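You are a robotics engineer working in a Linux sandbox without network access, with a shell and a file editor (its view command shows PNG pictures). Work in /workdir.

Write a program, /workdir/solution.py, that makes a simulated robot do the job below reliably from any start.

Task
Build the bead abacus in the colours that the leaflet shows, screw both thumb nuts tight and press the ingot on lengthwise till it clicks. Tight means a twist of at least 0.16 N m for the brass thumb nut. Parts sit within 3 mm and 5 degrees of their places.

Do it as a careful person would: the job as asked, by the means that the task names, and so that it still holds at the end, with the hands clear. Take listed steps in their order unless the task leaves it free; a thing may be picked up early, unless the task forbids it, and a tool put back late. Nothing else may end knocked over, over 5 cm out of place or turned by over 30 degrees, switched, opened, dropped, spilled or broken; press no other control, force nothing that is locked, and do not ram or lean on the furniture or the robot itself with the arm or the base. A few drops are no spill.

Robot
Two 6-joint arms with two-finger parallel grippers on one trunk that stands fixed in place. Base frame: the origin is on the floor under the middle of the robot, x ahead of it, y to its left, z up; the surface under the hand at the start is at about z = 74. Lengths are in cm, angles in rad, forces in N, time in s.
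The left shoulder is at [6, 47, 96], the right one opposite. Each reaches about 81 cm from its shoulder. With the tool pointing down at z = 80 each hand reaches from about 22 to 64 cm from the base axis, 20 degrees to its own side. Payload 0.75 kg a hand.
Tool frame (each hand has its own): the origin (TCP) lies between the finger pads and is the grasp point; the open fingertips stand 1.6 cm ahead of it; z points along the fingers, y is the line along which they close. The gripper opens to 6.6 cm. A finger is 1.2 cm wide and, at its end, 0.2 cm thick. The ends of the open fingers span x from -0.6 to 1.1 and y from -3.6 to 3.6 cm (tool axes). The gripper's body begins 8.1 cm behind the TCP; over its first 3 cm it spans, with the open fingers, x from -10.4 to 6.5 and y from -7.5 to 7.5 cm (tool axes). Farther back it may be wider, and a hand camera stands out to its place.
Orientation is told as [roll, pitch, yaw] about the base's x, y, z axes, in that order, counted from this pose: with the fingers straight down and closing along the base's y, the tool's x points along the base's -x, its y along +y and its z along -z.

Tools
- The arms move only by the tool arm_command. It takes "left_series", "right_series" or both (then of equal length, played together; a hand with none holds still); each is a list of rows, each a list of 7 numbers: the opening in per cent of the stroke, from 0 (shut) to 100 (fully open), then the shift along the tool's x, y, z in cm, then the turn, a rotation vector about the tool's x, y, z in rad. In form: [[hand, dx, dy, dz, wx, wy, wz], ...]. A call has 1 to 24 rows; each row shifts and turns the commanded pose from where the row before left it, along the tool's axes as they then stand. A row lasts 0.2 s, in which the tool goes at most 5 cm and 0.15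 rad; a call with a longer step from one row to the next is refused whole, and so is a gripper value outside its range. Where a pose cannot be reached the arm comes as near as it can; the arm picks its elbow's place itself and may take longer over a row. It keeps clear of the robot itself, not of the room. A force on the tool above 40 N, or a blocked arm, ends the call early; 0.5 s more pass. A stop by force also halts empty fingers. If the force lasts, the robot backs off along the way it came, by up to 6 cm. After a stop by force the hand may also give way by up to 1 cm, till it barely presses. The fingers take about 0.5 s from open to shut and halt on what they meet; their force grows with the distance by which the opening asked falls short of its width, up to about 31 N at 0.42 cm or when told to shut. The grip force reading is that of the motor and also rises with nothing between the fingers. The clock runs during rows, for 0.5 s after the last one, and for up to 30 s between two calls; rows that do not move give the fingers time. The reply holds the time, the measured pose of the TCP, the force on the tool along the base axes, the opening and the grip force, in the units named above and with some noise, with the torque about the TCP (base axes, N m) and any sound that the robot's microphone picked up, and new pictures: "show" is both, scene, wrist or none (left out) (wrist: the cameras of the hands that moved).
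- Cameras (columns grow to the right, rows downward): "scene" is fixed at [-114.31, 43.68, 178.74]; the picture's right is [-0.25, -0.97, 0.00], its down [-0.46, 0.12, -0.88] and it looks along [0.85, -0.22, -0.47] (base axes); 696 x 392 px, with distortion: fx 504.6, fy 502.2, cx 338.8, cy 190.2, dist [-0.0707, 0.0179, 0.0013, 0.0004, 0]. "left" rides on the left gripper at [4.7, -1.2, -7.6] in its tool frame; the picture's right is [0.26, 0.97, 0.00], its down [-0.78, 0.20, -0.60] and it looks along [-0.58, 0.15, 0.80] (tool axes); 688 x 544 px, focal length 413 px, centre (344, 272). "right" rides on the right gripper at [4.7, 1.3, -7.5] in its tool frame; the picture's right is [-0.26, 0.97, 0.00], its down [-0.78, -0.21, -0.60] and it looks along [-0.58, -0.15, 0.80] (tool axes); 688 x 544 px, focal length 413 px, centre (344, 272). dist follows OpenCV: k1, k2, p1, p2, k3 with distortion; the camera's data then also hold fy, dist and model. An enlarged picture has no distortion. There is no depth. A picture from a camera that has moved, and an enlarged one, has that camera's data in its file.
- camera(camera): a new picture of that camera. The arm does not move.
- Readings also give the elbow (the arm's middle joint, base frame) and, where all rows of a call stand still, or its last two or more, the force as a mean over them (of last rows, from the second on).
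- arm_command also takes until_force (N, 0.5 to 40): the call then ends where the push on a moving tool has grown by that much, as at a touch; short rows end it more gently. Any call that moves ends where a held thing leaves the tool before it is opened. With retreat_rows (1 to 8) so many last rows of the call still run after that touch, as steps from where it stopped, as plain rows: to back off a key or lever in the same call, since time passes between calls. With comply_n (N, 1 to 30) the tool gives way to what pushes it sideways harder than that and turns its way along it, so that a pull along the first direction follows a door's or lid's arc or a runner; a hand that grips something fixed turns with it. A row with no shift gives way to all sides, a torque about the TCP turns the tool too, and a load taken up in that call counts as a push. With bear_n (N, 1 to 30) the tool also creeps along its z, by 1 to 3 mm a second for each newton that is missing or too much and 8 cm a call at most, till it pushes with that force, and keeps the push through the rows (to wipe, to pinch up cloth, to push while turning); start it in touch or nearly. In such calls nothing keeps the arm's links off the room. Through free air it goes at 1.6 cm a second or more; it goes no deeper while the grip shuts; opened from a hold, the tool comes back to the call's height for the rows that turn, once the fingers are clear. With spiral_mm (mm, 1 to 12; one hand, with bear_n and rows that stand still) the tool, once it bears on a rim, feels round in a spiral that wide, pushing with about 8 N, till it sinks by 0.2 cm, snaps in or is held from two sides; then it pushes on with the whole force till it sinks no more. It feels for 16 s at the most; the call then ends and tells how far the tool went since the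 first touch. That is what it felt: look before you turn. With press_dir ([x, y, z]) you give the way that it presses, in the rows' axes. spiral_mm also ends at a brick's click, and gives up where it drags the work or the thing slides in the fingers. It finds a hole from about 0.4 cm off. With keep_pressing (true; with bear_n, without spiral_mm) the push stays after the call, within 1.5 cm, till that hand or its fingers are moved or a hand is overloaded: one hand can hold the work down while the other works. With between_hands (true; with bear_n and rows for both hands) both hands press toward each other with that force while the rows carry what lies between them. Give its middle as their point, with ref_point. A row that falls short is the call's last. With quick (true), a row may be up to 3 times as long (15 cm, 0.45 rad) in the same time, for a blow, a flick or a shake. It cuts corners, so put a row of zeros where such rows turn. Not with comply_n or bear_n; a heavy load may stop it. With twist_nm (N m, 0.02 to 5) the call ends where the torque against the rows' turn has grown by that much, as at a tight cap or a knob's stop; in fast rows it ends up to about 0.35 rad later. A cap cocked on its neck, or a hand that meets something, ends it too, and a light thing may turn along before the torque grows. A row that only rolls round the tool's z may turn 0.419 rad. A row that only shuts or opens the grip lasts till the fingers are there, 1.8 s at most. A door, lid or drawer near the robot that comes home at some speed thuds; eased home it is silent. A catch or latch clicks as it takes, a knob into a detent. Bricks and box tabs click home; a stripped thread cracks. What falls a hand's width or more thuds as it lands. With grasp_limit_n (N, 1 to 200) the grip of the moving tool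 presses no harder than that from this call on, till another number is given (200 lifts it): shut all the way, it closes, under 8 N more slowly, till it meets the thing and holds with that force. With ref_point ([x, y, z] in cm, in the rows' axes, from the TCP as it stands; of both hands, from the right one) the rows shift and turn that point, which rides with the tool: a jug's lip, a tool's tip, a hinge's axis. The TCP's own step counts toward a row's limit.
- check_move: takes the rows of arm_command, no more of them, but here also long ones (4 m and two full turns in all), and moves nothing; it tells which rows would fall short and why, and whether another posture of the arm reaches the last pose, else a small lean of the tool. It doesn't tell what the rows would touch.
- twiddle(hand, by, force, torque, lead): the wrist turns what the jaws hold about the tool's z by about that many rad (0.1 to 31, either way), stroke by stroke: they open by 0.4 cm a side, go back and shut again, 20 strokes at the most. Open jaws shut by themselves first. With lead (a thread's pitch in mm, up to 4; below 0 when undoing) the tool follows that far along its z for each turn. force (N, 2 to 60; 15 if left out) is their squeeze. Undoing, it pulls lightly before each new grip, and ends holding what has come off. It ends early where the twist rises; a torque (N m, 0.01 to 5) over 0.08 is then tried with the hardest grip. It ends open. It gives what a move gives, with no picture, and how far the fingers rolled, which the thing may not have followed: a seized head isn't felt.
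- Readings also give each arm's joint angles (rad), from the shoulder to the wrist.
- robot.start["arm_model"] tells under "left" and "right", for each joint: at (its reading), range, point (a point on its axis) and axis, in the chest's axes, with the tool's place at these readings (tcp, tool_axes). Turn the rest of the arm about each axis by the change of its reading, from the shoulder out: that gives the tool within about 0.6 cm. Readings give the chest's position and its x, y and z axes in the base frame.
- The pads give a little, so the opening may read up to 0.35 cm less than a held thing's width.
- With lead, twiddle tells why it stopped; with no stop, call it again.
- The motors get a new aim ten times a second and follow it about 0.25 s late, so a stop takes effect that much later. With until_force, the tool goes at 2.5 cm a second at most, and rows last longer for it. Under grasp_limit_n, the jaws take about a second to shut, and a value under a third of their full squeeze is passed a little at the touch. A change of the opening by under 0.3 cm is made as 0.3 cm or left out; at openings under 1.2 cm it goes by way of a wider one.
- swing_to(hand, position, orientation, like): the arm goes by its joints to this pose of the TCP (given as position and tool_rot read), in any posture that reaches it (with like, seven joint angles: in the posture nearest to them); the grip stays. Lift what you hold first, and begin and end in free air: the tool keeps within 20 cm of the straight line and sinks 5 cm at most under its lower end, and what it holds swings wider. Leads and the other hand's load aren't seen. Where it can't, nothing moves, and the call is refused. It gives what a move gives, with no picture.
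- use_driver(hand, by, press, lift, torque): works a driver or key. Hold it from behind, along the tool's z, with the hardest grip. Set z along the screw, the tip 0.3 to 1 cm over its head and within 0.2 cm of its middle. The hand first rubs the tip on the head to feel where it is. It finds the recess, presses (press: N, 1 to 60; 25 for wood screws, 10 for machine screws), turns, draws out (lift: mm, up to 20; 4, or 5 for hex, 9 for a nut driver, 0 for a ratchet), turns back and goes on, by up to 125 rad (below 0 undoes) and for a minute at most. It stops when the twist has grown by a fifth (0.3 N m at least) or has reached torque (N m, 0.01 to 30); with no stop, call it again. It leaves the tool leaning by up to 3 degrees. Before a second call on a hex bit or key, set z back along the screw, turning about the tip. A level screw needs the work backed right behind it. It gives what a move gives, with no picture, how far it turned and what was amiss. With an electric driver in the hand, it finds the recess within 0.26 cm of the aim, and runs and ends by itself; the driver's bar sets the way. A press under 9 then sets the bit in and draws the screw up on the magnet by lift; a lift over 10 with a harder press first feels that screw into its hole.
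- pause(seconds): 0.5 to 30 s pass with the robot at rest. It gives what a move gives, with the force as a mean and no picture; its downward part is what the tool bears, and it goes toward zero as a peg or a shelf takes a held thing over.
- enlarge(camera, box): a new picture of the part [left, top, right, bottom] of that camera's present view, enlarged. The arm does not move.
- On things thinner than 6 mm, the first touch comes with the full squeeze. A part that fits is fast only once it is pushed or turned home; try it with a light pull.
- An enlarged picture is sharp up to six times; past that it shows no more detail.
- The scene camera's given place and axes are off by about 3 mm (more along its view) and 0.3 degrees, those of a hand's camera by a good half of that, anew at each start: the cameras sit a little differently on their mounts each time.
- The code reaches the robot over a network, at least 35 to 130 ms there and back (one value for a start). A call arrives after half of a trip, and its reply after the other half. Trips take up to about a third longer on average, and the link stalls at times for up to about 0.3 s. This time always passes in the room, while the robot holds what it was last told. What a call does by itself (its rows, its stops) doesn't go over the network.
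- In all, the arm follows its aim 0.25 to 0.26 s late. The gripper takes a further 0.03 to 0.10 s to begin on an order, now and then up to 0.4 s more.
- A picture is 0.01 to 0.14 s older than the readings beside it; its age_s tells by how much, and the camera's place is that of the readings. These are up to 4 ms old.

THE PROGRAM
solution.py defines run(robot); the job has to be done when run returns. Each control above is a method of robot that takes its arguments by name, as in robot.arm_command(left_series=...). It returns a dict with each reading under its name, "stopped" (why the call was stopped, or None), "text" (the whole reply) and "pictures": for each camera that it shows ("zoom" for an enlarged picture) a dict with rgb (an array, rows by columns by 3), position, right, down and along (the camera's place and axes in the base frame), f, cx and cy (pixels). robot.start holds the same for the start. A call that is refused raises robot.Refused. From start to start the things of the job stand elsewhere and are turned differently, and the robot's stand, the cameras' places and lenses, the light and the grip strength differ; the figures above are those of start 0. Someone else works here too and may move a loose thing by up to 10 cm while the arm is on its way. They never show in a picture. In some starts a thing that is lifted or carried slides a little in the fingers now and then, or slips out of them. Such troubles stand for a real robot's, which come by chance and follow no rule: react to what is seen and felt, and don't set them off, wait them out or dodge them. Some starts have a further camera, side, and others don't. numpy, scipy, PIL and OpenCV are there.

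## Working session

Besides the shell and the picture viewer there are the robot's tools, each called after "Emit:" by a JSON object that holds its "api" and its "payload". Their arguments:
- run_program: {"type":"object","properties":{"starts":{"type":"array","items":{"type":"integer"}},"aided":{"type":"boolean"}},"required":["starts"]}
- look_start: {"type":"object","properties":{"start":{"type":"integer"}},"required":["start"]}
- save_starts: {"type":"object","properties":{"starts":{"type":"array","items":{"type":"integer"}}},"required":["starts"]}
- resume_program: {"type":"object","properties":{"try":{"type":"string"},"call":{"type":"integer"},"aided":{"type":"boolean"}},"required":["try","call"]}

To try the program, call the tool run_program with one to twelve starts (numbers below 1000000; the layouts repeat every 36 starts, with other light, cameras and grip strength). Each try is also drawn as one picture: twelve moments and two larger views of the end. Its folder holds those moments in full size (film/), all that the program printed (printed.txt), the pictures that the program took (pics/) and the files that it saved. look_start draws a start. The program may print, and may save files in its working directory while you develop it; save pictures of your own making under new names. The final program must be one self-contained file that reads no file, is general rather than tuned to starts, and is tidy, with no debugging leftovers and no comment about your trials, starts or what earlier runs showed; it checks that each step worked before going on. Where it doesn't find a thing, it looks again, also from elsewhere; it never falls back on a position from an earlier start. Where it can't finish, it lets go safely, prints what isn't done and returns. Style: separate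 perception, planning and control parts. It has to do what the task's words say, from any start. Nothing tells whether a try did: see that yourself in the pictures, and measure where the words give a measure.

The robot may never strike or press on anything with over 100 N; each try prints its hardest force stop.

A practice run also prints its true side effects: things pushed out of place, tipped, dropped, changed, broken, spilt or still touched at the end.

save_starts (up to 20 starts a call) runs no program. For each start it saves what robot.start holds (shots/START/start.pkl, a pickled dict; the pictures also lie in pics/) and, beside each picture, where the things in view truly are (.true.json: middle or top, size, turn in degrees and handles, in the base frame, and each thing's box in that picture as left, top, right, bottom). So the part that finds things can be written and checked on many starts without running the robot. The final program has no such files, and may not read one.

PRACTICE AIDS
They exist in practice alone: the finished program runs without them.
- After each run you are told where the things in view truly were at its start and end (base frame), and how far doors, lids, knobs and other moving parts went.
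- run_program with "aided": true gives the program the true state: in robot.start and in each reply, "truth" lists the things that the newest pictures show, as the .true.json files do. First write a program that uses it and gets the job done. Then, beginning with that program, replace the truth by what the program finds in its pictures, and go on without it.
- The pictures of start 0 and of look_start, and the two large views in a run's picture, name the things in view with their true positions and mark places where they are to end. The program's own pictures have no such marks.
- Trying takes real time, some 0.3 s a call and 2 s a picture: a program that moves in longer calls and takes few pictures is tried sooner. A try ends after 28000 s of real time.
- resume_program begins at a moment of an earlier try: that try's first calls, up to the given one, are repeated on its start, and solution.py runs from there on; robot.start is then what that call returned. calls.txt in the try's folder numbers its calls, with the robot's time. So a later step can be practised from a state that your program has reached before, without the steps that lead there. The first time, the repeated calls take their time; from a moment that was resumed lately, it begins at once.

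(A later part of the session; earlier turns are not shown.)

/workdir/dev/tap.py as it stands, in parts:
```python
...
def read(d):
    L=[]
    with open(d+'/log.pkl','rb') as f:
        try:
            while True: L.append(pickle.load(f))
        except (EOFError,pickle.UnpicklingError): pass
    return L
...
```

Emit:
{"api": "run_program", "payload": {"starts": [1,3,5,7,8,10], "aided": true}}

```text
start 1: the program ran to its end; ended at 1454 s after 849 calls; force stops 0; side effects: none; picture: runs/018_start1/film.png
truly, at the start (base frame, cm): abacus foot middle [41.3, -5.4, 82.7], turned -92.0 degrees; abacus bead middle [38.6, 34.0, 74.8], turned -132.0 degrees; abacus bead middle [46.5, 14.3, 74.8], turned 159.0 degrees; abacus bead middle [26.5, 5.3, 74.8], turned 142.0 degrees; abacus bead middle [48.6, 2.2, 74.8], turned 91.0 degrees; abacus bead middle [41.1, 9.9, 74.8], turned -34.0 degrees; abacus bead middle [59.4, -11.3, 74.8], turned -158.0 degrees; abacus bead middle [29.5, -10.7, 74.8], turned -88.0 degrees; abacus bead middle [51.3, 19.8, 74.8], turned 142.0 degrees; abacus bead middle [33.3, 1.1, 74.8], turned 48.0 degrees; abacus bead middle [56.3, -25.3, 74.8], turned 138.0 degrees; abacus bead middle [30.9, 14.4, 74.8], turned -100.0 degrees; abacus bead middle [28.0, -19.0, 74.8], turned -62.0 degrees; abacus bead middle [33.1, -33.8, 74.8], turned 69.0 degrees; abacus beam middle [54.4, 31.8, 74.6], turned 47.0 degrees; abacus top rail middle [43.3, -30.6, 74.7], turned 118.0 degrees
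truly, at the end (base frame, cm): abacus foot middle [32.5, 0.2, 82.7], turned -74.0 degrees; abacus bead middle [31.2, 4.4, 77.2], turned -27.0 degrees; abacus bead middle [32.4, 0.2, 82.0], turned -29.0 degrees; abacus bead middle [31.3, 4.5, 78.8], turned 130.0 degrees; abacus bead middle [33.7, -4.0, 82.0], turned -172.0 degrees; abacus bead middle [31.3, 4.5, 82.0], turned 44.0 degrees; abacus bead middle [32.5, 0.3, 86.6], turned 130.0 degrees; abacus bead middle [31.3, 4.5, 86.6], turned 178.0 degrees; abacus beam middle [32.4, 0.3, 85.2], turned 106.0 degrees; abacus top rail middle [32.5, 0.2, 89.9], turned -75.0 degrees; brass thumb nut middle [26.4, -1.3, 75.1], turned 154.0 degrees; brass thumb nut middle [34.7, -7.8, 91.7], turned 118.0 degrees; lucky ingot middle [23.0, 25.3, 75.2], turned -22.0 degrees
Setback: the nut doesn't show on its stud
Setback: the nut doesn't show on its stud
Setback: a part is missing or out of reach
Setback: a part is missing or out of reach
Setback: a part is missing or out of reach
Not done: the thumb nuts, the ingot

start 3: the program ran to its end; ended at 1611 s after 1004 calls; force stops 0; side effects: none; picture: runs/018_start3/film.png
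truly, at the start (base frame, cm): abacus foot middle [38.3, 5.0, 82.7], turned 96.0 degrees; abacus bead middle [40.0, 25.2, 74.8], turned -176.0 degrees; abacus bead middle [60.6, 14.1, 74.8], turned 177.0 degrees; abacus bead middle [53.4, 30.5, 74.8], turned 23.0 degrees; abacus bead middle [40.0, -25.6, 74.8], turned 93.0 degrees; abacus bead middle [62.3, 31.9, 74.8], turned -131.0 degrees; abacus bead middle [34.4, 25.4, 74.8], turned -174.0 degrees; abacus bead middle [36.8, 38.8, 74.8], turned 146.0 degrees; abacus bead middle [37.8, -13.9, 74.8], turned 136.0 degrees; abacus bead middle [61.1, -9.2, 74.8], turned 146.0 degrees; abacus bead middle [50.8, -5.3, 74.8], turned -139.0 degrees; abacus bead middle [36.5, 48.5, 74.8], turned 106.0 degrees; abacus bead middle [48.4, -21.8, 74.8], turned 165.0 degrees; abacus bead middle [53.4, 23.9, 74.8], turned -21.0 degrees; abacus beam middle [54.6, 42.7, 74.6], turned -163.0 degrees; abacus top rail middle [28.4, -10.2, 74.7], turned -89.0 degrees
truly, at the end (base frame, cm): abacus foot middle [28.6, 0.6, 82.7], turned 78.0 degrees; abacus bead middle [28.6, 0.5, 78.8], turned -164.0 degrees; abacus bead middle [28.6, 0.5, 77.2], turned 135.0 degrees; abacus bead middle [29.5, 4.9, 77.2], turned -37.0 degrees; abacus bead middle [28.6, 0.5, 80.4], turned 92.0 degrees; abacus bead middle [27.6, -3.8, 77.2], turned 179.0 degrees; abacus bead middle [29.5, 4.9, 78.8], turned -92.0 degrees; abacus bead middle [27.7, -3.8, 80.4], turned -65.0 degrees; abacus bead middle [27.6, -3.8, 78.8], turned -141.0 degrees; abacus bead middle [29.5, 4.9, 80.4], turned 104.0 degrees; abacus bead middle [28.6, 0.5, 82.0], turned -169.0 degrees; abacus bead middle [29.5, 4.9, 82.0], turned -121.0 degrees; abacus bead middle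 [28.6, 0.5, 86.6], turned 37.0 degrees; abacus bead middle [29.5, 4.8, 86.6], turned -161.0 degrees; abacus beam middle [28.6, 0.5, 85.2], turned 78.0 degrees; abacus top rail middle [28.5, 0.5, 89.9], turned -102.0 degrees
Setback: the ingot doesn't click
Setback: a part is missing or out of reach
Setback: a part is missing or out of reach
Setback: a part is missing or out of reach
Setback: a part is missing or out of reach
Not done: the ingot

start 5: the program ran to its end; ended at 1703 s after 1035 calls; force stops 0; side effects: none; picture: runs/018_start5/film.png
truly, at the start (base frame, cm): abacus foot middle [52.5, -3.3, 82.7], turned -176.0 degrees; abacus bead middle [59.9, 10.5, 74.8], turned 127.0 degrees; abacus bead middle [50.8, 29.0, 74.8], turned -127.0 degrees; abacus bead middle [47.2, 20.9, 74.8], turned -69.0 degrees; abacus bead middle [25.8, -21.4, 74.8], turned -36.0 degrees; abacus bead middle [29.2, 13.0, 74.8], turned 66.0 degrees; abacus bead middle [42.3, 9.7, 74.8], turned 172.0 degrees; abacus bead middle [50.4, 13.8, 74.8], turned 152.0 degrees; abacus bead middle [27.3, 26.1, 74.8], turned -51.0 degrees; abacus bead middle [35.3, 23.6, 74.8], turned -85.0 degrees; abacus bead middle [33.6, -1.1, 74.8], turned -63.0 degrees; abacus bead middle [48.7, 4.6, 74.8], turned 6.0 degrees; abacus bead middle [51.7, -16.4, 74.8], turned -91.0 degrees; abacus bead middle [42.6, 38.9, 74.8], turned 27.0 degrees; abacus bead middle [34.5, -25.2, 74.8], turned -32.0 degrees; abacus bead middle [58.2, 15.9, 74.8], turned 78.0 degrees
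truly, at the end (base frame, cm): abacus foot middle [27.8, -0.1, 82.7], turned -101.0 degrees; abacus bead middle [26.8, -4.4, 82.0], turned 99.0 degrees; abacus bead middle [28.6, 4.2, 80.4], turned 177.0 degrees; abacus bead middle [27.7, -0.1, 78.8], turned -88.0 degrees; abacus bead middle [26.8, -4.4, 78.8], turned 44.0 degrees; abacus bead middle [28.6, 4.2, 82.0], turned 53.0 degrees; abacus bead middle [28.6, 4.2, 78.8], turned 164.0 degrees; abacus bead middle [26.8, -4.4, 80.4], turned 100.0 degrees; abacus bead middle [27.7, -0.1, 80.4], turned -68.0 degrees; abacus bead middle [27.7, -0.1, 82.0], turned -124.0 degrees; abacus bead middle [28.6, 4.2, 77.2], turned -58.0 degrees; abacus bead middle [27.7, -0.1, 77.2], turned 25.0 degrees; abacus bead middle [26.8, -4.4, 77.2], turned -54.0 degrees; abacus bead middle [28.6, 4.2, 86.6], turned -25.0 degrees; abacus bead middle [27.7, -0.1, 86.6], turned -6.0 degrees; abacus bead middle [26.9, -4.4, 86.6], turned 46.0 degrees
Setback: the green part isn't where it was
Setback: the beam part doesn't show between the fingers
Setback: a part slipped out of the right hand
Setback: the right hand doesn't get to where it should
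Setback: the right hand doesn't get to where it should
Setback: the right hand doesn't get to where it should
Setback: the right hand doesn't get to where it should
Not done: the thumb nuts, the ingot

start 7: the program ran to its end; ended at 1689 s after 981 calls; force stops 1, the hardest at 41 N; side effects: none; picture: runs/018_start7/film.png
truly, at the start (base frame, cm): abacus foot middle [53.0, -15.7, 82.7], turned -85.0 degrees; abacus bead middle [45.9, 0.7, 74.8], turned 75.0 degrees; abacus bead middle [53.2, 0.9, 74.8], turned 131.0 degrees; abacus bead middle [31.4, 11.7, 74.8], turned -130.0 degrees; abacus bead middle [64.6, -13.1, 74.8], turned 147.0 degrees; abacus bead middle [52.7, 13.1, 74.8], turned 67.0 degrees; abacus bead middle [42.6, -18.5, 74.8], turned 87.0 degrees; abacus bead middle [42.1, 20.2, 74.8], turned 118.0 degrees; abacus bead middle [38.0, 3.6, 74.8], turned -161.0 degrees; abacus bead middle [41.7, 31.0, 74.8], turned 95.0 degrees; abacus bead middle [26.6, -26.6, 74.8], turned 134.0 degrees; abacus bead middle [38.3, -2.5, 74.8], turned -101.0 degrees; abacus bead middle [64.0, -27.1, 74.8], turned 77.0 degrees; abacus bead middle [39.6, -9.2, 74.8], turned -18.0 degrees; abacus bead middle [47.5, -34.3, 74.8], turned -97.0 degrees; abacus bead middle [30.0, 21.8, 74.8], turned 68.0 degrees
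truly, at the end (base frame, cm): abacus foot middle [34.7, -0.2, 82.7], turned -150.0 degrees; abacus bead middle [31.0, -2.4, 77.2], turned -9.0 degrees; abacus bead middle [38.6, 2.0, 80.4], turned 97.0 degrees; abacus bead middle [34.7, -0.2, 78.8], turned -150.0 degrees; abacus bead middle [34.8, -0.2, 80.4], turned 111.0 degrees; abacus bead middle [38.5, 2.1, 77.2], turned -23.0 degrees; abacus bead middle [30.9, -2.4, 78.8], turned 58.0 degrees; abacus bead middle [30.9, -2.4, 80.4], turned 13.0 degrees; abacus bead middle [38.5, 2.1, 78.8], turned 128.0 degrees; abacus bead middle [34.7, -0.2, 82.0], turned -56.0 degrees; abacus bead middle [38.6, 2.0, 82.0], turned -3.0 degrees; abacus bead middle [34.7, -0.2, 77.2], turned -163.0 degrees; abacus bead middle [31.0, -2.4, 82.0], turned 58.0 degrees; abacus bead middle [30.9, -2.4, 86.6], turned -81.0 degrees; abacus bead middle [34.7, -0.2, 86.6], turned -82.0 degrees; abacus bead middle [38.5, 2.0, 86.6], turned -9.0 degrees
Setback: the leaflet can't be read
Setback: a part slipped out of the right hand
Setback: the left arm was stopped in row 11 (left hand): the force on the tool passed its limit at 41 N (the readings are from after the stop); the commanded pose is now the measured one
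Setback: a part is missing or out of reach
Setback: a part is missing or out of reach
Setback: a part is missing or out of reach
Setback: a part is missing or out of reach
Not done: the thumb nuts, the ingot

start 8: the program ran to its end; ended at 1642 s after 967 calls; force stops 0; side effects: abacus nut1 on the floor; picture: runs/018_start8/film.png
truly, at the start (base frame, cm): abacus foot middle [45.2, 3.5, 82.7], turned -91.0 degrees; abacus bead middle [29.0, 32.3, 74.8], turned 168.0 degrees; abacus bead middle [59.6, 10.8, 74.8], turned 171.0 degrees; abacus bead middle [31.2, 41.2, 74.8], turned 172.0 degrees; abacus bead middle [37.2, 2.2, 74.8], turned -97.0 degrees; abacus bead middle [36.6, 12.6, 74.8], turned -35.0 degrees; abacus bead middle [55.3, 0.1, 74.8], turned -29.0 degrees; abacus bead middle [40.0, 37.6, 74.8], turned 60.0 degrees; abacus bead middle [35.7, 20.3, 74.8], turned 162.0 degrees; abacus bead middle [36.3, 25.9, 74.8], turned 171.0 degrees; abacus bead middle [29.7, -18.6, 74.8], turned -28.0 degrees; abacus bead middle [44.8, -30.4, 74.8], turned -78.0 degrees; abacus bead middle [60.3, -16.5, 74.8], turned 1.0 degrees; abacus bead middle [43.9, 19.0, 74.8], turned 175.0 degrees; abacus bead middle [28.9, 1.8, 74.8], turned -34.0 degrees; abacus bead middle [27.9, 18.8, 74.8], turned -77.0 degrees
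truly, at the end (base frame, cm): abacus foot middle [28.5, 0.7, 82.7], turned -100.0 degrees; abacus bead middle [28.5, 0.7, 78.8], turned 120.0 degrees; abacus bead middle [28.5, 0.8, 77.2], turned 120.0 degrees; abacus bead middle [29.2, 5.1, 82.0], turned 103.0 degrees; abacus bead middle [27.7, -3.6, 78.8], turned -92.0 degrees; abacus bead middle [27.8, -3.6, 77.2], turned -44.0 degrees; abacus bead middle [28.5, 0.7, 80.4], turned -60.0 degrees; abacus bead middle [27.8, -3.7, 80.4], turned 67.0 degrees; abacus bead middle [29.2, 5.0, 78.8], turned 101.0 degrees; abacus bead middle [29.2, 5.0, 80.4], turned 117.0 degrees; abacus bead middle [27.7, -3.6, 82.0], turned -29.0 degrees; abacus bead middle [28.5, 0.7, 82.0], turned -105.0 degrees; abacus bead middle [29.2, 5.0, 77.2], turned 17.0 degrees; abacus bead middle [27.8, -3.6, 86.6], turned 132.0 degrees; abacus bead middle [29.3, 5.0, 86.6], turned -88.0 degrees; abacus bead middle [28.5, 0.7, 86.6], turned -110.0 degrees
Setback: the green part isn't where it was
Setback: the nut doesn't show on its stud
Setback: the nut part doesn't go on its pin
Setback: a part is missing or out of reach
Setback: a part is missing or out of reach
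Setback: a part is missing or out of reach
Setback: a part is missing or out of reach
Setback: a part is missing or out of reach
Not done: the thumb nuts, the ingot

start 10: the program ran to its end; ended at 1899 s after 1176 calls; force stops 0; side effects: none; picture: runs/018_start10/film.png
truly, at the start (base frame, cm): abacus foot middle [41.0, 2.0, 82.7], turned -90.0 degrees; abacus bead middle [28.8, 24.8, 74.8], turned 0.0 degrees; abacus bead middle [30.9, 2.5, 74.8], turned 171.0 degrees; abacus bead middle [20.4, 2.8, 74.8], turned 98.0 degrees; abacus bead middle [38.5, -16.7, 74.8], turned 74.0 degrees; abacus bead middle [59.2, 25.2, 74.8], turned 104.0 degrees; abacus bead middle [56.3, -3.4, 74.8], turned 112.0 degrees; abacus bead middle [33.9, 33.1, 74.8], turned -170.0 degrees; abacus bead middle [25.3, 35.2, 74.8], turned -128.0 degrees; abacus bead middle [25.8, 8.8, 74.8], turned 52.0 degrees; abacus bead middle [25.9, -8.0, 74.8], turned 173.0 degrees; abacus bead middle [50.9, -26.2, 74.8], turned -25.0 degrees; abacus bead middle [46.6, -15.6, 74.8], turned -107.0 degrees; abacus bead middle [42.7, 24.3, 74.8], turned -177.0 degrees; abacus bead middle [35.1, -28.6, 74.8], turned -126.0 degrees; abacus bead middle [53.4, 8.9, 74.8], turned -113.0 degrees
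truly, at the end (base frame, cm): abacus foot middle [28.0, 1.3, 82.7], turned -108.0 degrees; abacus bead middle [29.3, 5.5, 82.0], turned -5.0 degrees; abacus bead middle [29.4, 5.4, 80.4], turned -176.0 degrees; abacus bead middle [26.6, -2.8, 82.0], turned 95.0 degrees; abacus bead middle [26.6, -2.8, 78.8], turned 29.0 degrees; abacus bead middle [27.9, 1.3, 78.8], turned 91.0 degrees; abacus bead middle [29.4, 5.4, 78.8], turned 124.0 degrees; abacus bead middle [27.9, 1.3, 82.0], turned 144.0 degrees; abacus bead middle [27.9, 1.3, 80.4], turned 127.0 degrees; abacus bead middle [26.6, -2.8, 80.4], turned -40.0 degrees; abacus bead middle [29.4, 5.4, 77.2], turned 153.0 degrees; abacus bead middle [27.9, 1.3, 77.2], turned -33.0 degrees; abacus bead middle [26.6, -2.9, 77.2], turned -119.0 degrees; abacus bead middle [29.3, 5.5, 86.6], turned -177.0 degrees; abacus bead middle [28.0, 1.2, 86.6], turned -100.0 degrees; abacus bead middle [26.5, -2.9, 86.6], turned -146.0 degrees
Setback: the fingers didn't close on the red
Setback: a part slipped out of the left hand
Setback: a part slipped out of the left hand
Setback: a part slipped out of the right hand
Setback: a part slipped out of the left hand
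The abacus is built, both nuts are tight and the ingot has clicked.
```

```bash
cd /workdir; awk 'NR%6==0' tmp/watch.txt; for s in 1 3 5 7 8 10; do echo "== $s"; grep -cE 'MISS' runs/018_start$s/trace.txt; grep -E 'SETBACK|SEEN 0|TASK.*(nut|ingot|foot)' runs/018_start$s/trace.txt | grep -v 'missing or out' | cut -c1-120; done
```

```text
== 1
1
  33   65.9 TASK left nut [29.0 -3.9] tilt 0 cost 0.0 to [38 16]
  84  175.9 TASK right foot [40.9 -5.1] tilt 10 cost 0.6 to [29 0]
 504  839.8 TASK right nut [27.4 -26.1] tilt 0 cost 1.1 slot [-8.3 16.6]
 648 1078.0 TASK left nut [38.1 16.1] tilt 0 cost 2.9 slot [8.3 16.6]
 686 1146.4 !!!! SETBACK in take_nut : the nut doesn't show on its stud
 720 1208.8 TASK left nut [44.1 20.4] tilt 0 cost 2.9 slot [8.3 16.6]
 757 1275.7 !!!! SETBACK in take_nut : the nut doesn't show on its stud
== 3
1
  62  119.8 TASK left foot [38.1 4.9] tilt 0 cost 0.5 to [28 0]
 445  697.7 TASK left nut [46.4 27.6] tilt 0 cost 2.9 slot [8.3 16.6]
 582  910.9 TASK left nut [40.4 32.5] tilt 0 cost 0.1 to [38 0]
 598  939.2 TASK right nut [38.0 0.0] tilt 0 cost 3.1 slot [-8.3 16.6]
 754 1187.4 TASK right ingot [48.0 0.8] tilt 20 cost 1.7 slot [0.0 16.6]
 792 1240.0 !!!! SETBACK in snap : the ingot doesn't click
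== 5
0
  34   68.4 TASK right nut [27.3 -2.8] tilt 0 cost 0.0 to [36 -16]
  47   94.2 TASK left ingot [35.0 8.0] tilt 0 cost 0.0 to [34 16]
  88  173.3 TASK right nut [33.4 -8.9] tilt 0 cost 0.0 to [40 -20]
 100  194.3 TASK right foot [52.1 -3.2] tilt 28 cost 1.9 to [28 0]
 359  575.3 !!!! SETBACK in pick : the green part isn't where it was
 444  706.4 !!!! SETBACK in pick : the beam part doesn't show between the fingers
 609  962.8 TASK right nut [35.8 -15.9] tilt 0 cost 0.9 slot [-8.3 16.6]
 761 1200.9 !!!! SETBACK in roll : a part slipped out of the right hand
 795 1257.2 TASK right nut [40.3 -19.8] tilt 0 cost 2.9 slot [-8.3 16.6]
 807 1280.7 !!!! SETBACK in settle : the right hand doesn't get to where it should
 847 1353.0 TASK right nut [40.4 -19.9] tilt 0 cost 2.9 slot [-8.3 16.6]
 860 1378.3 !!!! SETBACK in settle : the right hand doesn't get to where it should
 930 1501.7 TASK right nut [40.6 -20.3] tilt 0 cost 2.9 slot [-8.3 16.6]
 942 1527.7 !!!! SETBACK in settle : the right hand doesn't get to where it should
1012 1652.6 TASK right nut [40.9 -20.1] tilt 0 cost 2.9 slot [-8.3 16.6]
1025 1681.0 !!!! SETBACK in settle : the right hand doesn't get to where it should
== 7
2
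  45   92.1 !!!! SETBACK in attempt : the leaflet can't be read
  95  187.3 TASK right nut [33.2 -4.0] tilt 0 cost 0.0 to [38 -14]
 107  208.5 TASK right ingot [28.3 -15.6] tilt 0 cost 0.0 to [32 -18]
 121  230.2 TASK right foot [53.6 -16.0] tilt 10 cost 0.6 to [28 0]
 547  903.4 TASK right nut [38.1 -13.6] tilt 0 cost 0.9 slot [-8.3 16.6]
 674 1122.1 !!!! SETBACK in press : a part slipped out of the right hand
 761 1287.8 TASK left nut [45.8 8.1] tilt 0 cost 2.9 slot [8.3 16.6]
 780 1317.0 !!!! SETBACK in fit : the foot isn't where it was
 782 1323.7 !!!! SETBACK in travel : the left arm was stopped in row 11 (left hand): the force on the tool passed its li
 846 1439.3 TASK right ingot [32.0 -17.7] tilt 0 cost 0.0 to [34 -18]
== 8
2
  47  100.6 TASK left nut [32.5 6.8] tilt 0 cost 0.0 to [42 26]
  59  123.8 TASK left foot [45.1 4.0] tilt 10 cost 0.7 to [28 0]
 125  245.5 !!!! SETBACK in pick : the green part isn't where it was
 498  827.7 TASK left nut [41.9 26.1] tilt 0 cost 2.9 slot [8.3 16.6]
 676 1113.1 !!!! SETBACK in take_nut : the nut doesn't show on its stud
 710 1174.2 TASK left nut [60.5 4.3] tilt 35 cost 2.7 to [48 10]
 723 1203.7 TASK left nut [48.0 10.0] tilt 0 cost 0.9 slot [8.3 16.6]
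 743 1234.4 !!!! SETBACK in fit : the nut part doesn't go on its pin
 784 1309.2 TASK left nut [48.6 9.6] tilt 0 cost 3.6 slot [8.3 16.6]
== 10
4
  73  148.5 TASK right nut [34.1 -10.5] tilt 0 cost 0.1 to [42 -24]
 102  203.3 TASK left foot [41.3 2.1] tilt 10 cost 0.6 to [29 0]
 242  422.1 !!!! SETBACK in pick : the fingers didn't close on the red
 438  717.2 !!!! SETBACK in perform : a part slipped out of the left hand
 479  788.2 !!!! SETBACK in perform : a part slipped out of the left hand
 632 1026.0 TASK right nut [41.7 -24.1] tilt 0 cost 0.9 slot [-8.3 16.6]
 767 1237.1 !!!! SETBACK in roll : a part slipped out of the right hand
 853 1390.7 TASK right nut [48.6 -1.9] tilt 20 cost 0.5 to [42 4]
 874 1425.5 TASK left nut [42.0 4.0] tilt 0 cost 2.9 slot [8.3 16.6]
1018 1649.4 !!!! SETBACK in screw : a part slipped out of the left hand
1101 1789.0 TASK left ingot [42.2 41.3] tilt 0 cost 0.7 slot [0.0 16.6]
```

```bash
cd /workdir && awk '$1>=504 && $1<=690' runs/018_start1/trace.txt | cut -c1-150 | sed 's/ -true.*//; s/\[-\?0.0 -\?0.0 -\?0.0\]//'
```

```text
 504  839.8   foot sup 0.96 n 615 [-0.27 0.08 0.04][0.3 0.3 0.1] 
 504  839.8   mounted rail sup 1.00 n 222 [-0.03 -0.00 -0.01]
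 504  839.8 SEEN 1 of 1 seated 1
 504  839.8 TASK right nut [27.4 -26.1] tilt 0 cost 1.1 slot [-8.3 16.6]
 505  844.1   travel [27 -26 82] err [-0.3 -0.1 0.0] 4.3s
 506  844.1   part nut sup 0.76 n 54 [0.15 -0.05 -0.00] 
 508  847.6   settle in 1 [-0.12 -0.07 -0.11]
 508  847.6   aim off 0.14 in 0 lean 0.2
 509  848.8   grip w 2.18
 510  848.8   held sup 0.94 n 53 [-0.29 -0.10 1.93] d[-0.14 -0.10 -0.00][-0.1 0.5 -0.0]
 513  858.6   travel [30 -4 100] err [0.0 0.1 0.0] 7.1s
 514  858.6   held sup 0.89 n 54 [-0.14 -0.09 1.90] d[0.15 0.02 -0.03][0.1 0.1 0.0]
 514  858.6   foot sup 0.87 n 699 [0.07 0.24 0.13][0.2 0.4 0.0] 
 516  862.5   settle in 1 [0.08 -0.10 -0.13]
 517  862.5   held sup 0.91 n 54 [-0.09 -0.05 1.88] d[0.04 0.03 -0.02][0.1 -0.1 0.0]
 517  862.5   foot sup 0.82 n 596 [-0.04 0.08 0.13][0.2 0.2 -0.0] 
 518  863.9   aim off 0.08 in 1 lean 1.0
 519  865.5   sink 1.09 -> [-0.09 -0.13 -0.67] F 5.0
 520  865.5   held sup 0.82 n 55 [-0.11 -0.05 1.88] d[-0.01 0.00 -0.00][0.1 -0.2 -0.0]
 520  865.5   thread depth 0.18
 521  870.9   roll 1.800 at -0.598 tw 0.11 F 11.4 w 2.18 [29.25 -8.39 93.16] 
 522  874.2   roll 1.800 at 1.203 tw 0.09 F 10.6 w 2.18 [29.11 -8.20 93.10] 
 523  877.0   roll 1.397 at 2.595 tw 0.09 F 6.0 w 2.18 [29.15 -8.11 93.05] 
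 526  882.0   roll -2.253 at 0.348 tw -0.10 F 1.3 w 3.66 [29.26 -8.17 92.86] 
 527  882.0   nut sup 0.81 n 86 [0.15 -0.07 0.05] intool[0.03 -0.01 1.55]
 528  884.8   roll -3.148 at -2.807 tw -0.05 F 1.0 w 3.66 [29.23 -8.17 92.73] 
 529  884.8   nut sup 0.73 n 85 x9 [0.04 -0.01 -0.01] intool[-0.26 -0.03 1.48]
 530  886.7   settle in 1 [0.11 -0.02 0.08]
 532  888.8   aim off 0.06 in 2 lean 0.1
 533  890.0   grip w 2.18
 534  894.1   roll 1.800 at -0.994 tw 0.04 F 0.7 w 2.18 [29.01 -8.32 93.37] 
 535  897.3   roll 1.800 at 0.801 tw 0.12 F -0.9 w 2.18 [28.88 -8.32 93.34] 
 536  900.6   roll 1.799 at 2.609 tw 0.11 F 0.4 w 2.18 [28.79 -8.33 93.35] 
 538  903.9   roll -2.268 at 0.348 tw -0.07 F -0.2 w 3.68 [28.90 -8.19 93.45] 
 539  903.9   nut sup 0.76 n 80 x3 [-0.14 -0.07 -0.00] intool[-0.04 -0.13 2.28]
 540  906.8   roll -3.148 at -2.795 tw -0.03 F -1.2 w 3.68 [28.92 -8.24 93.49] 
 541  906.8   nut sup 0.79 n 80 [-0.22 -0.08 0.09] intool[-0.23 0.01 2.26]
 543  909.0   aim off 0.05 in 2 lean 0.4
 544  910.3   grip w 2.21
 545  915.5   roll 1.800 at -1.001 tw 0.07 F 0.6 w 2.21 [28.86 -8.52 93.46] 
 546  918.9   roll 1.800 at 0.801 tw 0.10 F -0.1 w 2.21 [28.94 -8.50 93.44] 
 547  922.1   roll 1.799 at 2.600 tw 0.06 F -1.1 w 2.21 [28.83 -8.42 93.45] 
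 549  925.4   roll -2.265 at 0.350 tw -0.06 F -1.1 w 3.70 [28.91 -8.44 93.49] 
 550  925.4   nut sup 0.76 n 79 x5 [0.16 -0.18 0.01] intool[-0.14 -0.16 2.43]
 551  928.3   roll -3.150 at -2.803 tw -0.07 F -0.7 w 3.70 [28.96 -8.39 93.52] 
 552  928.3   nut sup 0.90 n 79 [0.03 -0.12 0.07] intool[-0.19 0.08 2.41]
 553  929.9   settle in 1 [-0.16 0.09 0.02]
 557  934.1   aim off 0.06 in 4 lean 0.3
 558  935.4   grip w 2.22
 559  939.4   roll 1.800 at -1.027 tw 0.04 F 0.1 w 2.22 [29.14 -8.66 92.82] 
 560  942.6   roll 1.800 at 0.767 tw 0.07 F 4.5 w 2.22 [29.01 -8.57 92.81] 
 561  946.1   roll 1.800 at 2.570 tw 0.03 F 0.2 w 2.22 [29.04 -8.43 92.78] 
 563  949.5   roll -2.228 at 0.348 tw 0.02 F 0.3 w 3.71 [29.12 -8.54 92.76] 
 564  949.5   nut sup 0.76 n 84 x5 [0.14 -0.14 0.06] intool[-0.10 -0.08 1.72]
 565  952.3   roll -3.148 at -2.789 tw -0.07 F 0.0 w 3.71 [29.08 -8.55 92.77] 
 566  952.3   nut sup 0.79 n 84 [0.05 -0.10 0.07] intool[-0.13 0.06 1.74]
 567  954.0   settle in 1 [0.09 0.08 0.15]
 571  958.2   aim off 0.07 in 4 lean 0.3
 572  959.4   grip w 2.27
 573  962.8   roll 1.800 at -0.994 tw 0.07 F 0.5 w 2.27 [29.18 -8.75 93.42] 
 574  966.0   roll 1.800 at 0.801 tw 0.11 F -0.3 w 2.27 [29.19 -8.67 93.42] 
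 575  969.2   roll 1.799 at 2.607 tw 0.06 F -1.2 w 2.27 [29.07 -8.78 93.39] 
 577  972.6   roll -2.270 at 0.354 tw -0.07 F -0.7 w 3.78 [29.23 -8.68 93.44] 
 578  972.6   nut sup 0.76 n 80 [-0.03 -0.34 0.03] intool[0.22 -0.13 2.53]
 579  975.4   roll -3.154 at -2.801 tw -0.07 F -0.5 w 3.78 [29.24 -8.65 93.49] 
 580  975.4   nut sup 0.87 n 76 [-0.14 -0.31 -0.02] intool[-0.52 0.02 2.62]
 581  977.0   settle in 1 [-0.04 -0.09 -0.24]
 583  979.1   aim off 0.07 in 2 lean 0.4
 584  980.3   grip w 2.27
 585  984.9   roll 1.800 at -1.007 tw 0.08 F 0.5 w 2.22 [29.10 -9.18 92.75] 
 586  988.2   roll 1.800 at 0.793 tw 0.07 F 0.2 w 2.22 [28.94 -9.12 92.74] 
 587  991.4   roll 1.800 at 2.594 tw 0.07 F -0.4 w 2.22 [28.96 -9.09 92.72] 
 589  994.7   roll -2.258 at 0.349 tw -0.03 F -1.3 w 3.71 [29.06 -8.98 92.86] 
 590  994.7   nut sup 0.77 n 83 [-0.03 -0.41 0.02] intool[0.15 -0.24 2.00]
 591  997.7   roll -3.149 at -2.802 tw -0.05 F -1.1 w 3.71 [29.11 -8.96 92.89] 
 592  997.7   nut sup 0.79 n 82 x3 [-0.09 -0.42 0.18] intool[-0.49 0.20 1.87]
 593  998.9   aim off 0.03 in 1 lean 0.8
 594 1000.1   grip w 2.21
 595 1005.0   roll 1.800 at -1.002 tw 0.09 F 0.8 w 2.19 [28.95 -9.41 92.77] 
 596 1008.3   roll 1.800 at 0.792 tw 0.09 F -3.2 w 2.19 [28.84 -9.35 92.79] 
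 597 1011.5   roll 1.800 at 2.589 tw 0.08 F -0.6 w 2.18 [28.83 -9.33 92.79] 
 600 1016.3   roll -2.241 at 0.350 tw -0.09 F -1.1 w 3.68 [29.02 -9.41 92.82] 
 601 1016.3   nut sup 0.75 n 81 [0.12 -0.15 -0.01] intool[-0.19 -0.04 2.10]
 602 1019.1   roll -3.150 at -2.803 tw -0.05 F -1.2 w 3.68 [29.05 -9.34 92.89] 
 603 1019.1   nut sup 0.91 n 81 [-0.06 -0.11 0.01] intool[-0.23 -0.06 2.16]
 603 1019.1   aim off 0.07 in 0 lean 0.9
 604 1020.6   grip w 2.18
 605 1023.3   roll 1.800 at -2.177 tw -0.15 F 0.1 w 2.18 [28.99 -9.43 92.89] STOP stopped in row 5 (right hand): the torque grew by the amount asked; 
 606 1025.0   press F 3.7 [0.00 0.01] z 92.89 ard: thudheard: thud
 607 1026.7   press F 7.2 [0.01 0.01] z 92.89 ard: thudheard: thud
 608 1028.3   press F 12.8 [0.01 -0.00] z 92.88 ard: thudheard: thud
 609 1029.3   roll 0.030 at -2.162 tw 0.20 F 12.0 w 2.18 [29.00 -9.43 92.88] 
 610 1030.4   roll 0.019 at -2.140 tw 0.15 F 11.4 w 2.18 [29.00 -9.43 92.88] 
 611 1031.4   roll 0.024 at -2.117 tw 0.13 F 11.0 w 2.18 [29.00 -9.43 92.88] 
 612 1032.5   roll 0.026 at -2.089 tw 0.18 F 10.5 w 2.18 [29.00 -9.43 92.88] 
 613 1033.5   roll 0.022 at -2.074 tw 0.24 F 13.3 w 2.18 [29.00 -9.43 92.88] 
 614 1034.6   roll 0.015 at -2.059 tw 0.21 F 12.9 w 2.18 [29.00 -9.43 92.88] 
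 615 1035.6   roll 0.018 at -2.037 tw 0.28 F 12.7 w 2.18 [28.99 -9.44 92.88] 
 616 1036.7   roll 0.011 at -2.031 tw 0.19 F 8.5 w 2.18 [28.99 -9.44 92.88] 
 617 1037.7   roll 0.020 at -2.005 tw 0.28 F 11.0 w 2.18 [28.99 -9.44 92.88] 
 618 1038.8   roll 0.012 at -2.002 tw 0.18 F 9.3 w 2.18 [28.99 -9.44 92.88] 
 619 1039.8   roll 0.021 at -1.981 tw 0.33 F 13.1 w 2.18 [28.99 -9.44 92.87] 
 620 1040.9   roll 0.008 at -1.971 tw 0.31 F 13.8 w 2.18 [28.99 -9.44 92.87] 
 621 1041.9   roll 0.008 at -1.953 tw 0.11 F 11.7 w 2.18 [28.99 -9.45 92.87] 
 623 1044.5   roll 1.800 at -1.887 tw -0.25 F 0.8 w 2.19 [28.66 -9.33 92.97] STOP stopped in row 2 (right hand): the torque grew by the amount asked; 
 624 1046.2   press F 1.7 [0.15 -0.03] z 92.91 ard: thudheard: thud
 625 1047.8   press F 5.5 [0.17 -0.04] z 92.91 ard: thudheard: thud
 626 1049.5   press F 9.6 [0.20 -0.04] z 92.89 ard: thudheard: thud
 627 1051.1   press F 14.8 [0.20 -0.04] z 92.89 ard: thudheard: thud
 628 1052.2   roll 0.023 at -1.880 tw 0.25 F 15.9 w 2.18 [28.85 -9.37 92.89] 
 629 1053.2   roll 0.014 at -1.864 tw 0.26 F 14.1 w 2.18 [28.84 -9.38 92.88] 
 630 1054.3   roll 0.013 at -1.857 tw 0.23 F 14.4 w 2.18 [28.83 -9.38 92.88] 
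 631 1055.3   roll 0.017 at -1.832 tw 0.27 F 12.8 w 2.18 [28.83 -9.43 92.86] 
 632 1056.4   roll 0.013 at -1.830 tw 0.21 F 14.6 w 2.18 [28.83 -9.43 92.86] 
 633 1057.4   roll 0.019 at -1.814 tw 0.28 F 13.2 w 2.18 [28.82 -9.43 92.85] 
 634 1058.4   roll 0.012 at -1.789 tw 0.29 F 13.7 w 2.19 [28.81 -9.43 92.85] 
 635 1059.5   roll 0.011 at -1.788 tw 0.16 F 10.0 w 2.19 [28.79 -9.44 92.85] 
 636 1060.5   roll 0.024 at -1.757 tw 0.27 F 12.2 w 2.21 [28.79 -9.44 92.83] 
 637 1061.6   roll 0.012 at -1.750 tw 0.31 F 14.6 w 2.21 [28.79 -9.44 92.83] 
 638 1062.6   roll 0.009 at -1.743 tw 0.34 F 14.0 w 2.21 [28.78 -9.44 92.83] 
 639 1063.7   roll 0.008 at -1.730 tw 0.32 F 14.7 w 2.21 [28.78 -9.45 92.82] 
 640 1064.7   roll 0.008 at -1.726 tw 0.32 F 15.9 w 2.21 [28.78 -9.44 92.82] 
 641 1065.8   roll 0.008 at -1.724 tw 0.24 F 14.4 w 2.21 [28.78 -9.44 92.82] 
 642 1066.8   roll 0.015 at -1.705 tw 0.33 F 12.3 w 2.21 [28.77 -9.45 92.83] 
 643 1067.8   roll 0.008 at -1.699 tw 0.30 F 12.7 w 2.21 [28.77 -9.45 92.83] 
 644 1068.9   roll 0.010 at -1.692 tw 0.39 F 12.9 w 2.21 [28.77 -9.45 92.83] 
 648 1078.0   travel [30 -45 104] err [0.6 -0.1 0.0] 4.6s
 648 1078.0 TASK left nut [38.1 16.1] tilt 0 cost 2.9 slot [8.3 16.6]
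 649 1081.5   travel [38 16 82] err [-0.1 -0.0 0.1] 3.5s
 650 1081.5   part nut sup 0.62 n 55 x9 [-0.05 0.04 -0.00] 
 652 1085.2   settle in 1 [-0.01 -0.06 0.18]
 652 1085.2   aim off 0.06 in 0 lean 0.0
 653 1086.4   grip w 2.27
 654 1086.4   held sup 0.67 n 60 x9 [-0.15 0.06 2.19] d[-0.13 0.06 0.01][-0.0 0.2 -0.0]
 656 1094.2   travel [33 7 96] err [-0.1 0.2 -0.0] 5.1s
 657 1094.2   held sup 0.78 n 59 [-0.22 -0.03 2.19] d[-0.07 -0.09 0.00][-0.2 -0.4 -0.0]
 657 1094.2   foot sup 0.68 n 84 x25 [0.42 -1.33 -0.01][-0.2 0.1 -1.8] 
 659 1099.7   settle in 1 [-0.06 0.01 0.00]
 660 1099.7   held sup 0.85 n 59 [-0.22 -0.06 2.19] d[-0.01 -0.03 -0.01][-0.2 -0.2 -0.0]
 660 1099.7   foot sup 0.79 n 61 [-0.20 -0.05 -0.13][-0.1 0.1 -1.5] 
 661 1101.0   aim off 0.08 in 1 lean 1.3
 662 1102.7   sink 1.24 -> [-0.06 0.05 -0.62] F 5.6
 663 1102.7   held sup 0.87 n 60 [-0.19 -0.06 2.20] d[0.04 0.00 0.01][-0.0 -0.2 -0.0]
 663 1102.7   thread depth -0.01
 664 1109.0   roll 1.800 at -0.502 tw 0.08 F 7.4 w 2.27 [29.69 6.94 93.47] 
 665 1112.2   roll 1.800 at 1.295 tw 0.11 F 8.7 w 2.27 [29.69 6.90 93.47] 
 666 1114.8   roll 1.305 at 2.594 tw 0.09 F 7.9 w 2.27 [29.69 6.91 93.47] 
 669 1119.3   roll -2.259 at 0.349 tw -0.08 F -0.3 w 3.78 [29.66 6.99 93.28] 
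 670 1119.3   nut sup 0.57 n 82 x9 [-0.57 -0.42 0.12] intool[-0.32 -0.29 1.97]
 671 1122.2   roll -3.149 at -2.794 tw -0.05 F -0.5 w 3.78 [29.66 7.00 93.31] 
 672 1122.2   nut sup 0.70 n 83 x9 [-0.56 -0.59 -0.01] intool[0.45 0.41 2.09]
 676 1126.7   aim off 0.06 in 4 lean 1.4
 677 1127.9   grip w 2.35
 678 1132.8   roll 1.800 at -1.005 tw 0.11 F 0.6 w 2.35 [29.38 6.62 93.71] 
 679 1136.0   roll 1.800 at 0.787 tw 0.09 F -0.3 w 2.35 [29.37 6.64 93.69] 
 680 1139.2   roll 1.800 at 2.593 tw 0.08 F -0.6 w 2.35 [29.37 6.57 93.70] 
 683 1143.4   roll -2.250 at 0.343 tw -0.07 F 0.0 w 3.86 [29.36 6.69 93.67] 
 684 1143.4   nut sup 0.31 n 78 x9 NONE
 685 1146.4   roll -3.143 at -2.796 tw -0.09 F -0.4 w 3.86 [29.38 6.60 93.68] 
 686 1146.4   nut sup 0.18 n 77 x9 NONE
 686 1146.4 !!!! SETBACK in take_nut : the nut doesn't show on its stud
 690 1155.5   travel [30 45 104] err [-0.2 0.1 -0.1] 4.9s
```

```bash
cd /workdir && cat > tmp/t1.py <<'E'
import sys; sys.path.insert(0,'/workdir/dev')
from tap import *
d,a,b=sys.argv[1],int(sys.argv[2]),int(sys.argv[3]); st=int(sys.argv[4]) if len(sys.argv)>4 else 1
L=read('runs/'+d)
for n in range(a,b,st):
    name,k,r=L[n]
    if isinstance(r,str): print(n,r); continue
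    side='left' if 'left_series' in k else 'right'
    T=[t for t in r.get('truth',[]) if any(w in t['name'] for w in ('foot','nut','ingot'))]
    q=r.get(side+'_joint angles'); 
    print(n+1,name[:3],'' if q is None else 'q6 %.3f Mz %.2f'%(q[6],r[side+'_moment'][2]),[(t['name'].split()[-1][:3],*t['centre'],t['turn'] if 'turn' in t else t.get('turned'),t['tilt']) for t in T if abs(t['centre'][0]-30)<12 and abs(t['centre'][1])<12])
E
python3 - <<'E'
import sys; sys.path.insert(0,'/workdir/dev')
from tap import *
L=read('/workdir/runs/018_start1'); print(L[610][2]['truth'][0]); print(L[604][2]['text'][:900])
E
python3 tmp/t1.py 018_start1 518 604 6;  python3 tmp/t1.py 018_start1 603 648 2
```

```text
{'name': 'abacus foot', 'centre': [29.6, -1.3, 82.7], 'size': [20.5, 7.5, 17.4], 'yaw': -93.0, 'tilt': 0, 'foot_top_z': [74.0, 91.4]}
time_s: 1023.3
left_position: [30.66, 44.31, 104.22]
left_tool_rot: [-0.035, -0.068, -0.543]
left_wrist_force: [0.5, -0.3, 0.3]
left_moment: [0.01, -0.01, -0.02]
left_gripper_width: 6.59
left_grasp_force: 0.1
left_joint angles: [0.058, -0.396, 0.0, 2.028, 0.063, 1.466, -0.492]
left_elbow: [-0.11, 47.38, 125.99]
right_position: [29.33, -9.5, 93.01]
right_tool_rot: [0.037, 0.009, -3.07]
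right_wrist_force: [-1.5, -1.9, 0.1]
right_moment: [0.16, -0.12, -0.14]
right_gripper_width: 2.18
right_grasp_force: 32.9
right_joint angles: [1.026, 0.358, 0.0, 1.52, -0.03, 1.288, -2.178]
right_elbow: [14.3, -33.31, 122.01]
right joints allow a turn about the tool's z of: [5.236, -0.873]
chest position: [0.0, -0.0, 96.0]
chest axes: [[1.0, 0.0, 0.0], [0.0, 1.0, 0.0], [0.0, 0.0, 1.0]]
stopped in row 5 (right hand): the torque grew by the amount asked; the commanded pose is now the measured one
519 arm q6 -2.386 Mz -0.03 [('foo', 29.5, -0.1, 82.7, None, 0)]
525 arm q6 2.594 Mz -0.03 [('foo', 29.5, -0.1, 82.7, None, 0)]
531 arm q6 -2.791 Mz 0.06 [('foo', 29.5, -0.1, 82.7, None, 0)]
537 arm q6 2.609 Mz 0.05 [('foo', 29.4, -0.2, 82.7, None, 0)]
543 arm q6 -2.796 Mz -0.01 [('foo', 29.4, -0.2, 82.7, None, 0)]
549 arm q6 0.351 Mz -0.06 [('foo', 29.5, -0.4, 82.7, None, 0)]
555 arm q6 -2.822 Mz -0.10 [('foo', 29.5, -0.4, 82.7, None, 0)]
561 arm q6 2.567 Mz 0.03 [('foo', 29.7, -0.4, 82.7, None, 0)]
567 arm q6 -2.791 Mz 0.04 [('foo', 29.7, -0.4, 82.7, None, 0)]
573 arm q6 -0.995 Mz 0.07 [('foo', 29.7, -0.5, 82.7, None, 0)]
579 arm q6 -2.801 Mz -0.07 [('foo', 29.7, -0.8, 82.7, None, 0)]
585 arm q6 -1.007 Mz 0.08 [('foo', 29.7, -0.8, 82.7, None, 0)]
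591 arm q6 -2.801 Mz -0.05 [('foo', 29.6, -1.2, 82.7, None, 0)]
597 arm q6 2.588 Mz 0.07 [('foo', 29.5, -1.3, 82.7, None, 0)]
603 cam  [('foo', 29.6, -1.3, 82.7, None, 0)]
604 arm q6 -2.806 Mz -0.09 [('foo', 29.6, -1.3, 82.7, None, 0)]
606 arm q6 -2.182 Mz -0.05 [('foo', 29.6, -1.3, 82.7, None, 0)]
608 arm q6 -2.182 Mz -0.03 [('foo', 29.6, -1.3, 82.7, None, 0)]
610 arm q6 -2.140 Mz 0.15 [('foo', 29.6, -1.3, 82.7, None, 0)]
612 arm q6 -2.089 Mz 0.18 [('foo', 29.6, -1.3, 82.7, None, 0)]
614 arm q6 -2.061 Mz 0.21 [('foo', 29.6, -1.3, 82.7, None, 0)]
616 arm q6 -2.033 Mz 0.20 [('foo', 29.6, -1.3, 82.7, None, 0)]
618 arm q6 -2.002 Mz 0.19 [('foo', 29.6, -1.3, 82.7, None, 0)]
620 arm q6 -1.970 Mz 0.31 [('foo', 29.6, -1.3, 82.7, None, 0)]
622 arm q6 -1.944 Mz 0.08 [('foo', 29.5, -1.3, 82.7, None, 0)]
624 arm q6 -1.897 Mz -0.18 [('foo', 29.5, -1.2, 82.7, None, 0)]
626 arm q6 -1.899 Mz -0.04 [('foo', 29.5, -1.2, 82.7, None, 0)]
628 arm q6 -1.880 Mz 0.25 [('foo', 29.5, -1.2, 82.7, None, 0)]
630 arm q6 -1.857 Mz 0.23 [('foo', 29.5, -1.2, 82.7, None, 0)]
632 arm q6 -1.831 Mz 0.21 [('foo', 29.6, -1.3, 82.7, None, 0)]
634 arm q6 -1.791 Mz 0.29 [('foo', 29.7, -1.3, 82.7, None, 0)]
636 arm q6 -1.758 Mz 0.28 [('foo', 29.7, -1.3, 82.7, None, 0)]
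638 arm q6 -1.744 Mz 0.34 [('foo', 29.7, -1.3, 82.7, None, 0)]
640 arm q6 -1.726 Mz 0.32 [('foo', 29.7, -1.3, 82.7, None, 0)]
642 arm q6 -1.705 Mz 0.34 [('foo', 29.7, -1.3, 82.7, None, 0)]
644 arm q6 -1.693 Mz 0.40 [('foo', 29.7, -1.3, 82.7, None, 0)]
646 arm q6 -1.691 Mz -0.03 [('foo', 29.6, -1.4, 82.7, None, 0)]
648 arm q6 -0.464 Mz 0.03 [('foo', 29.6, -1.4, 82.7, None, 0)]
```

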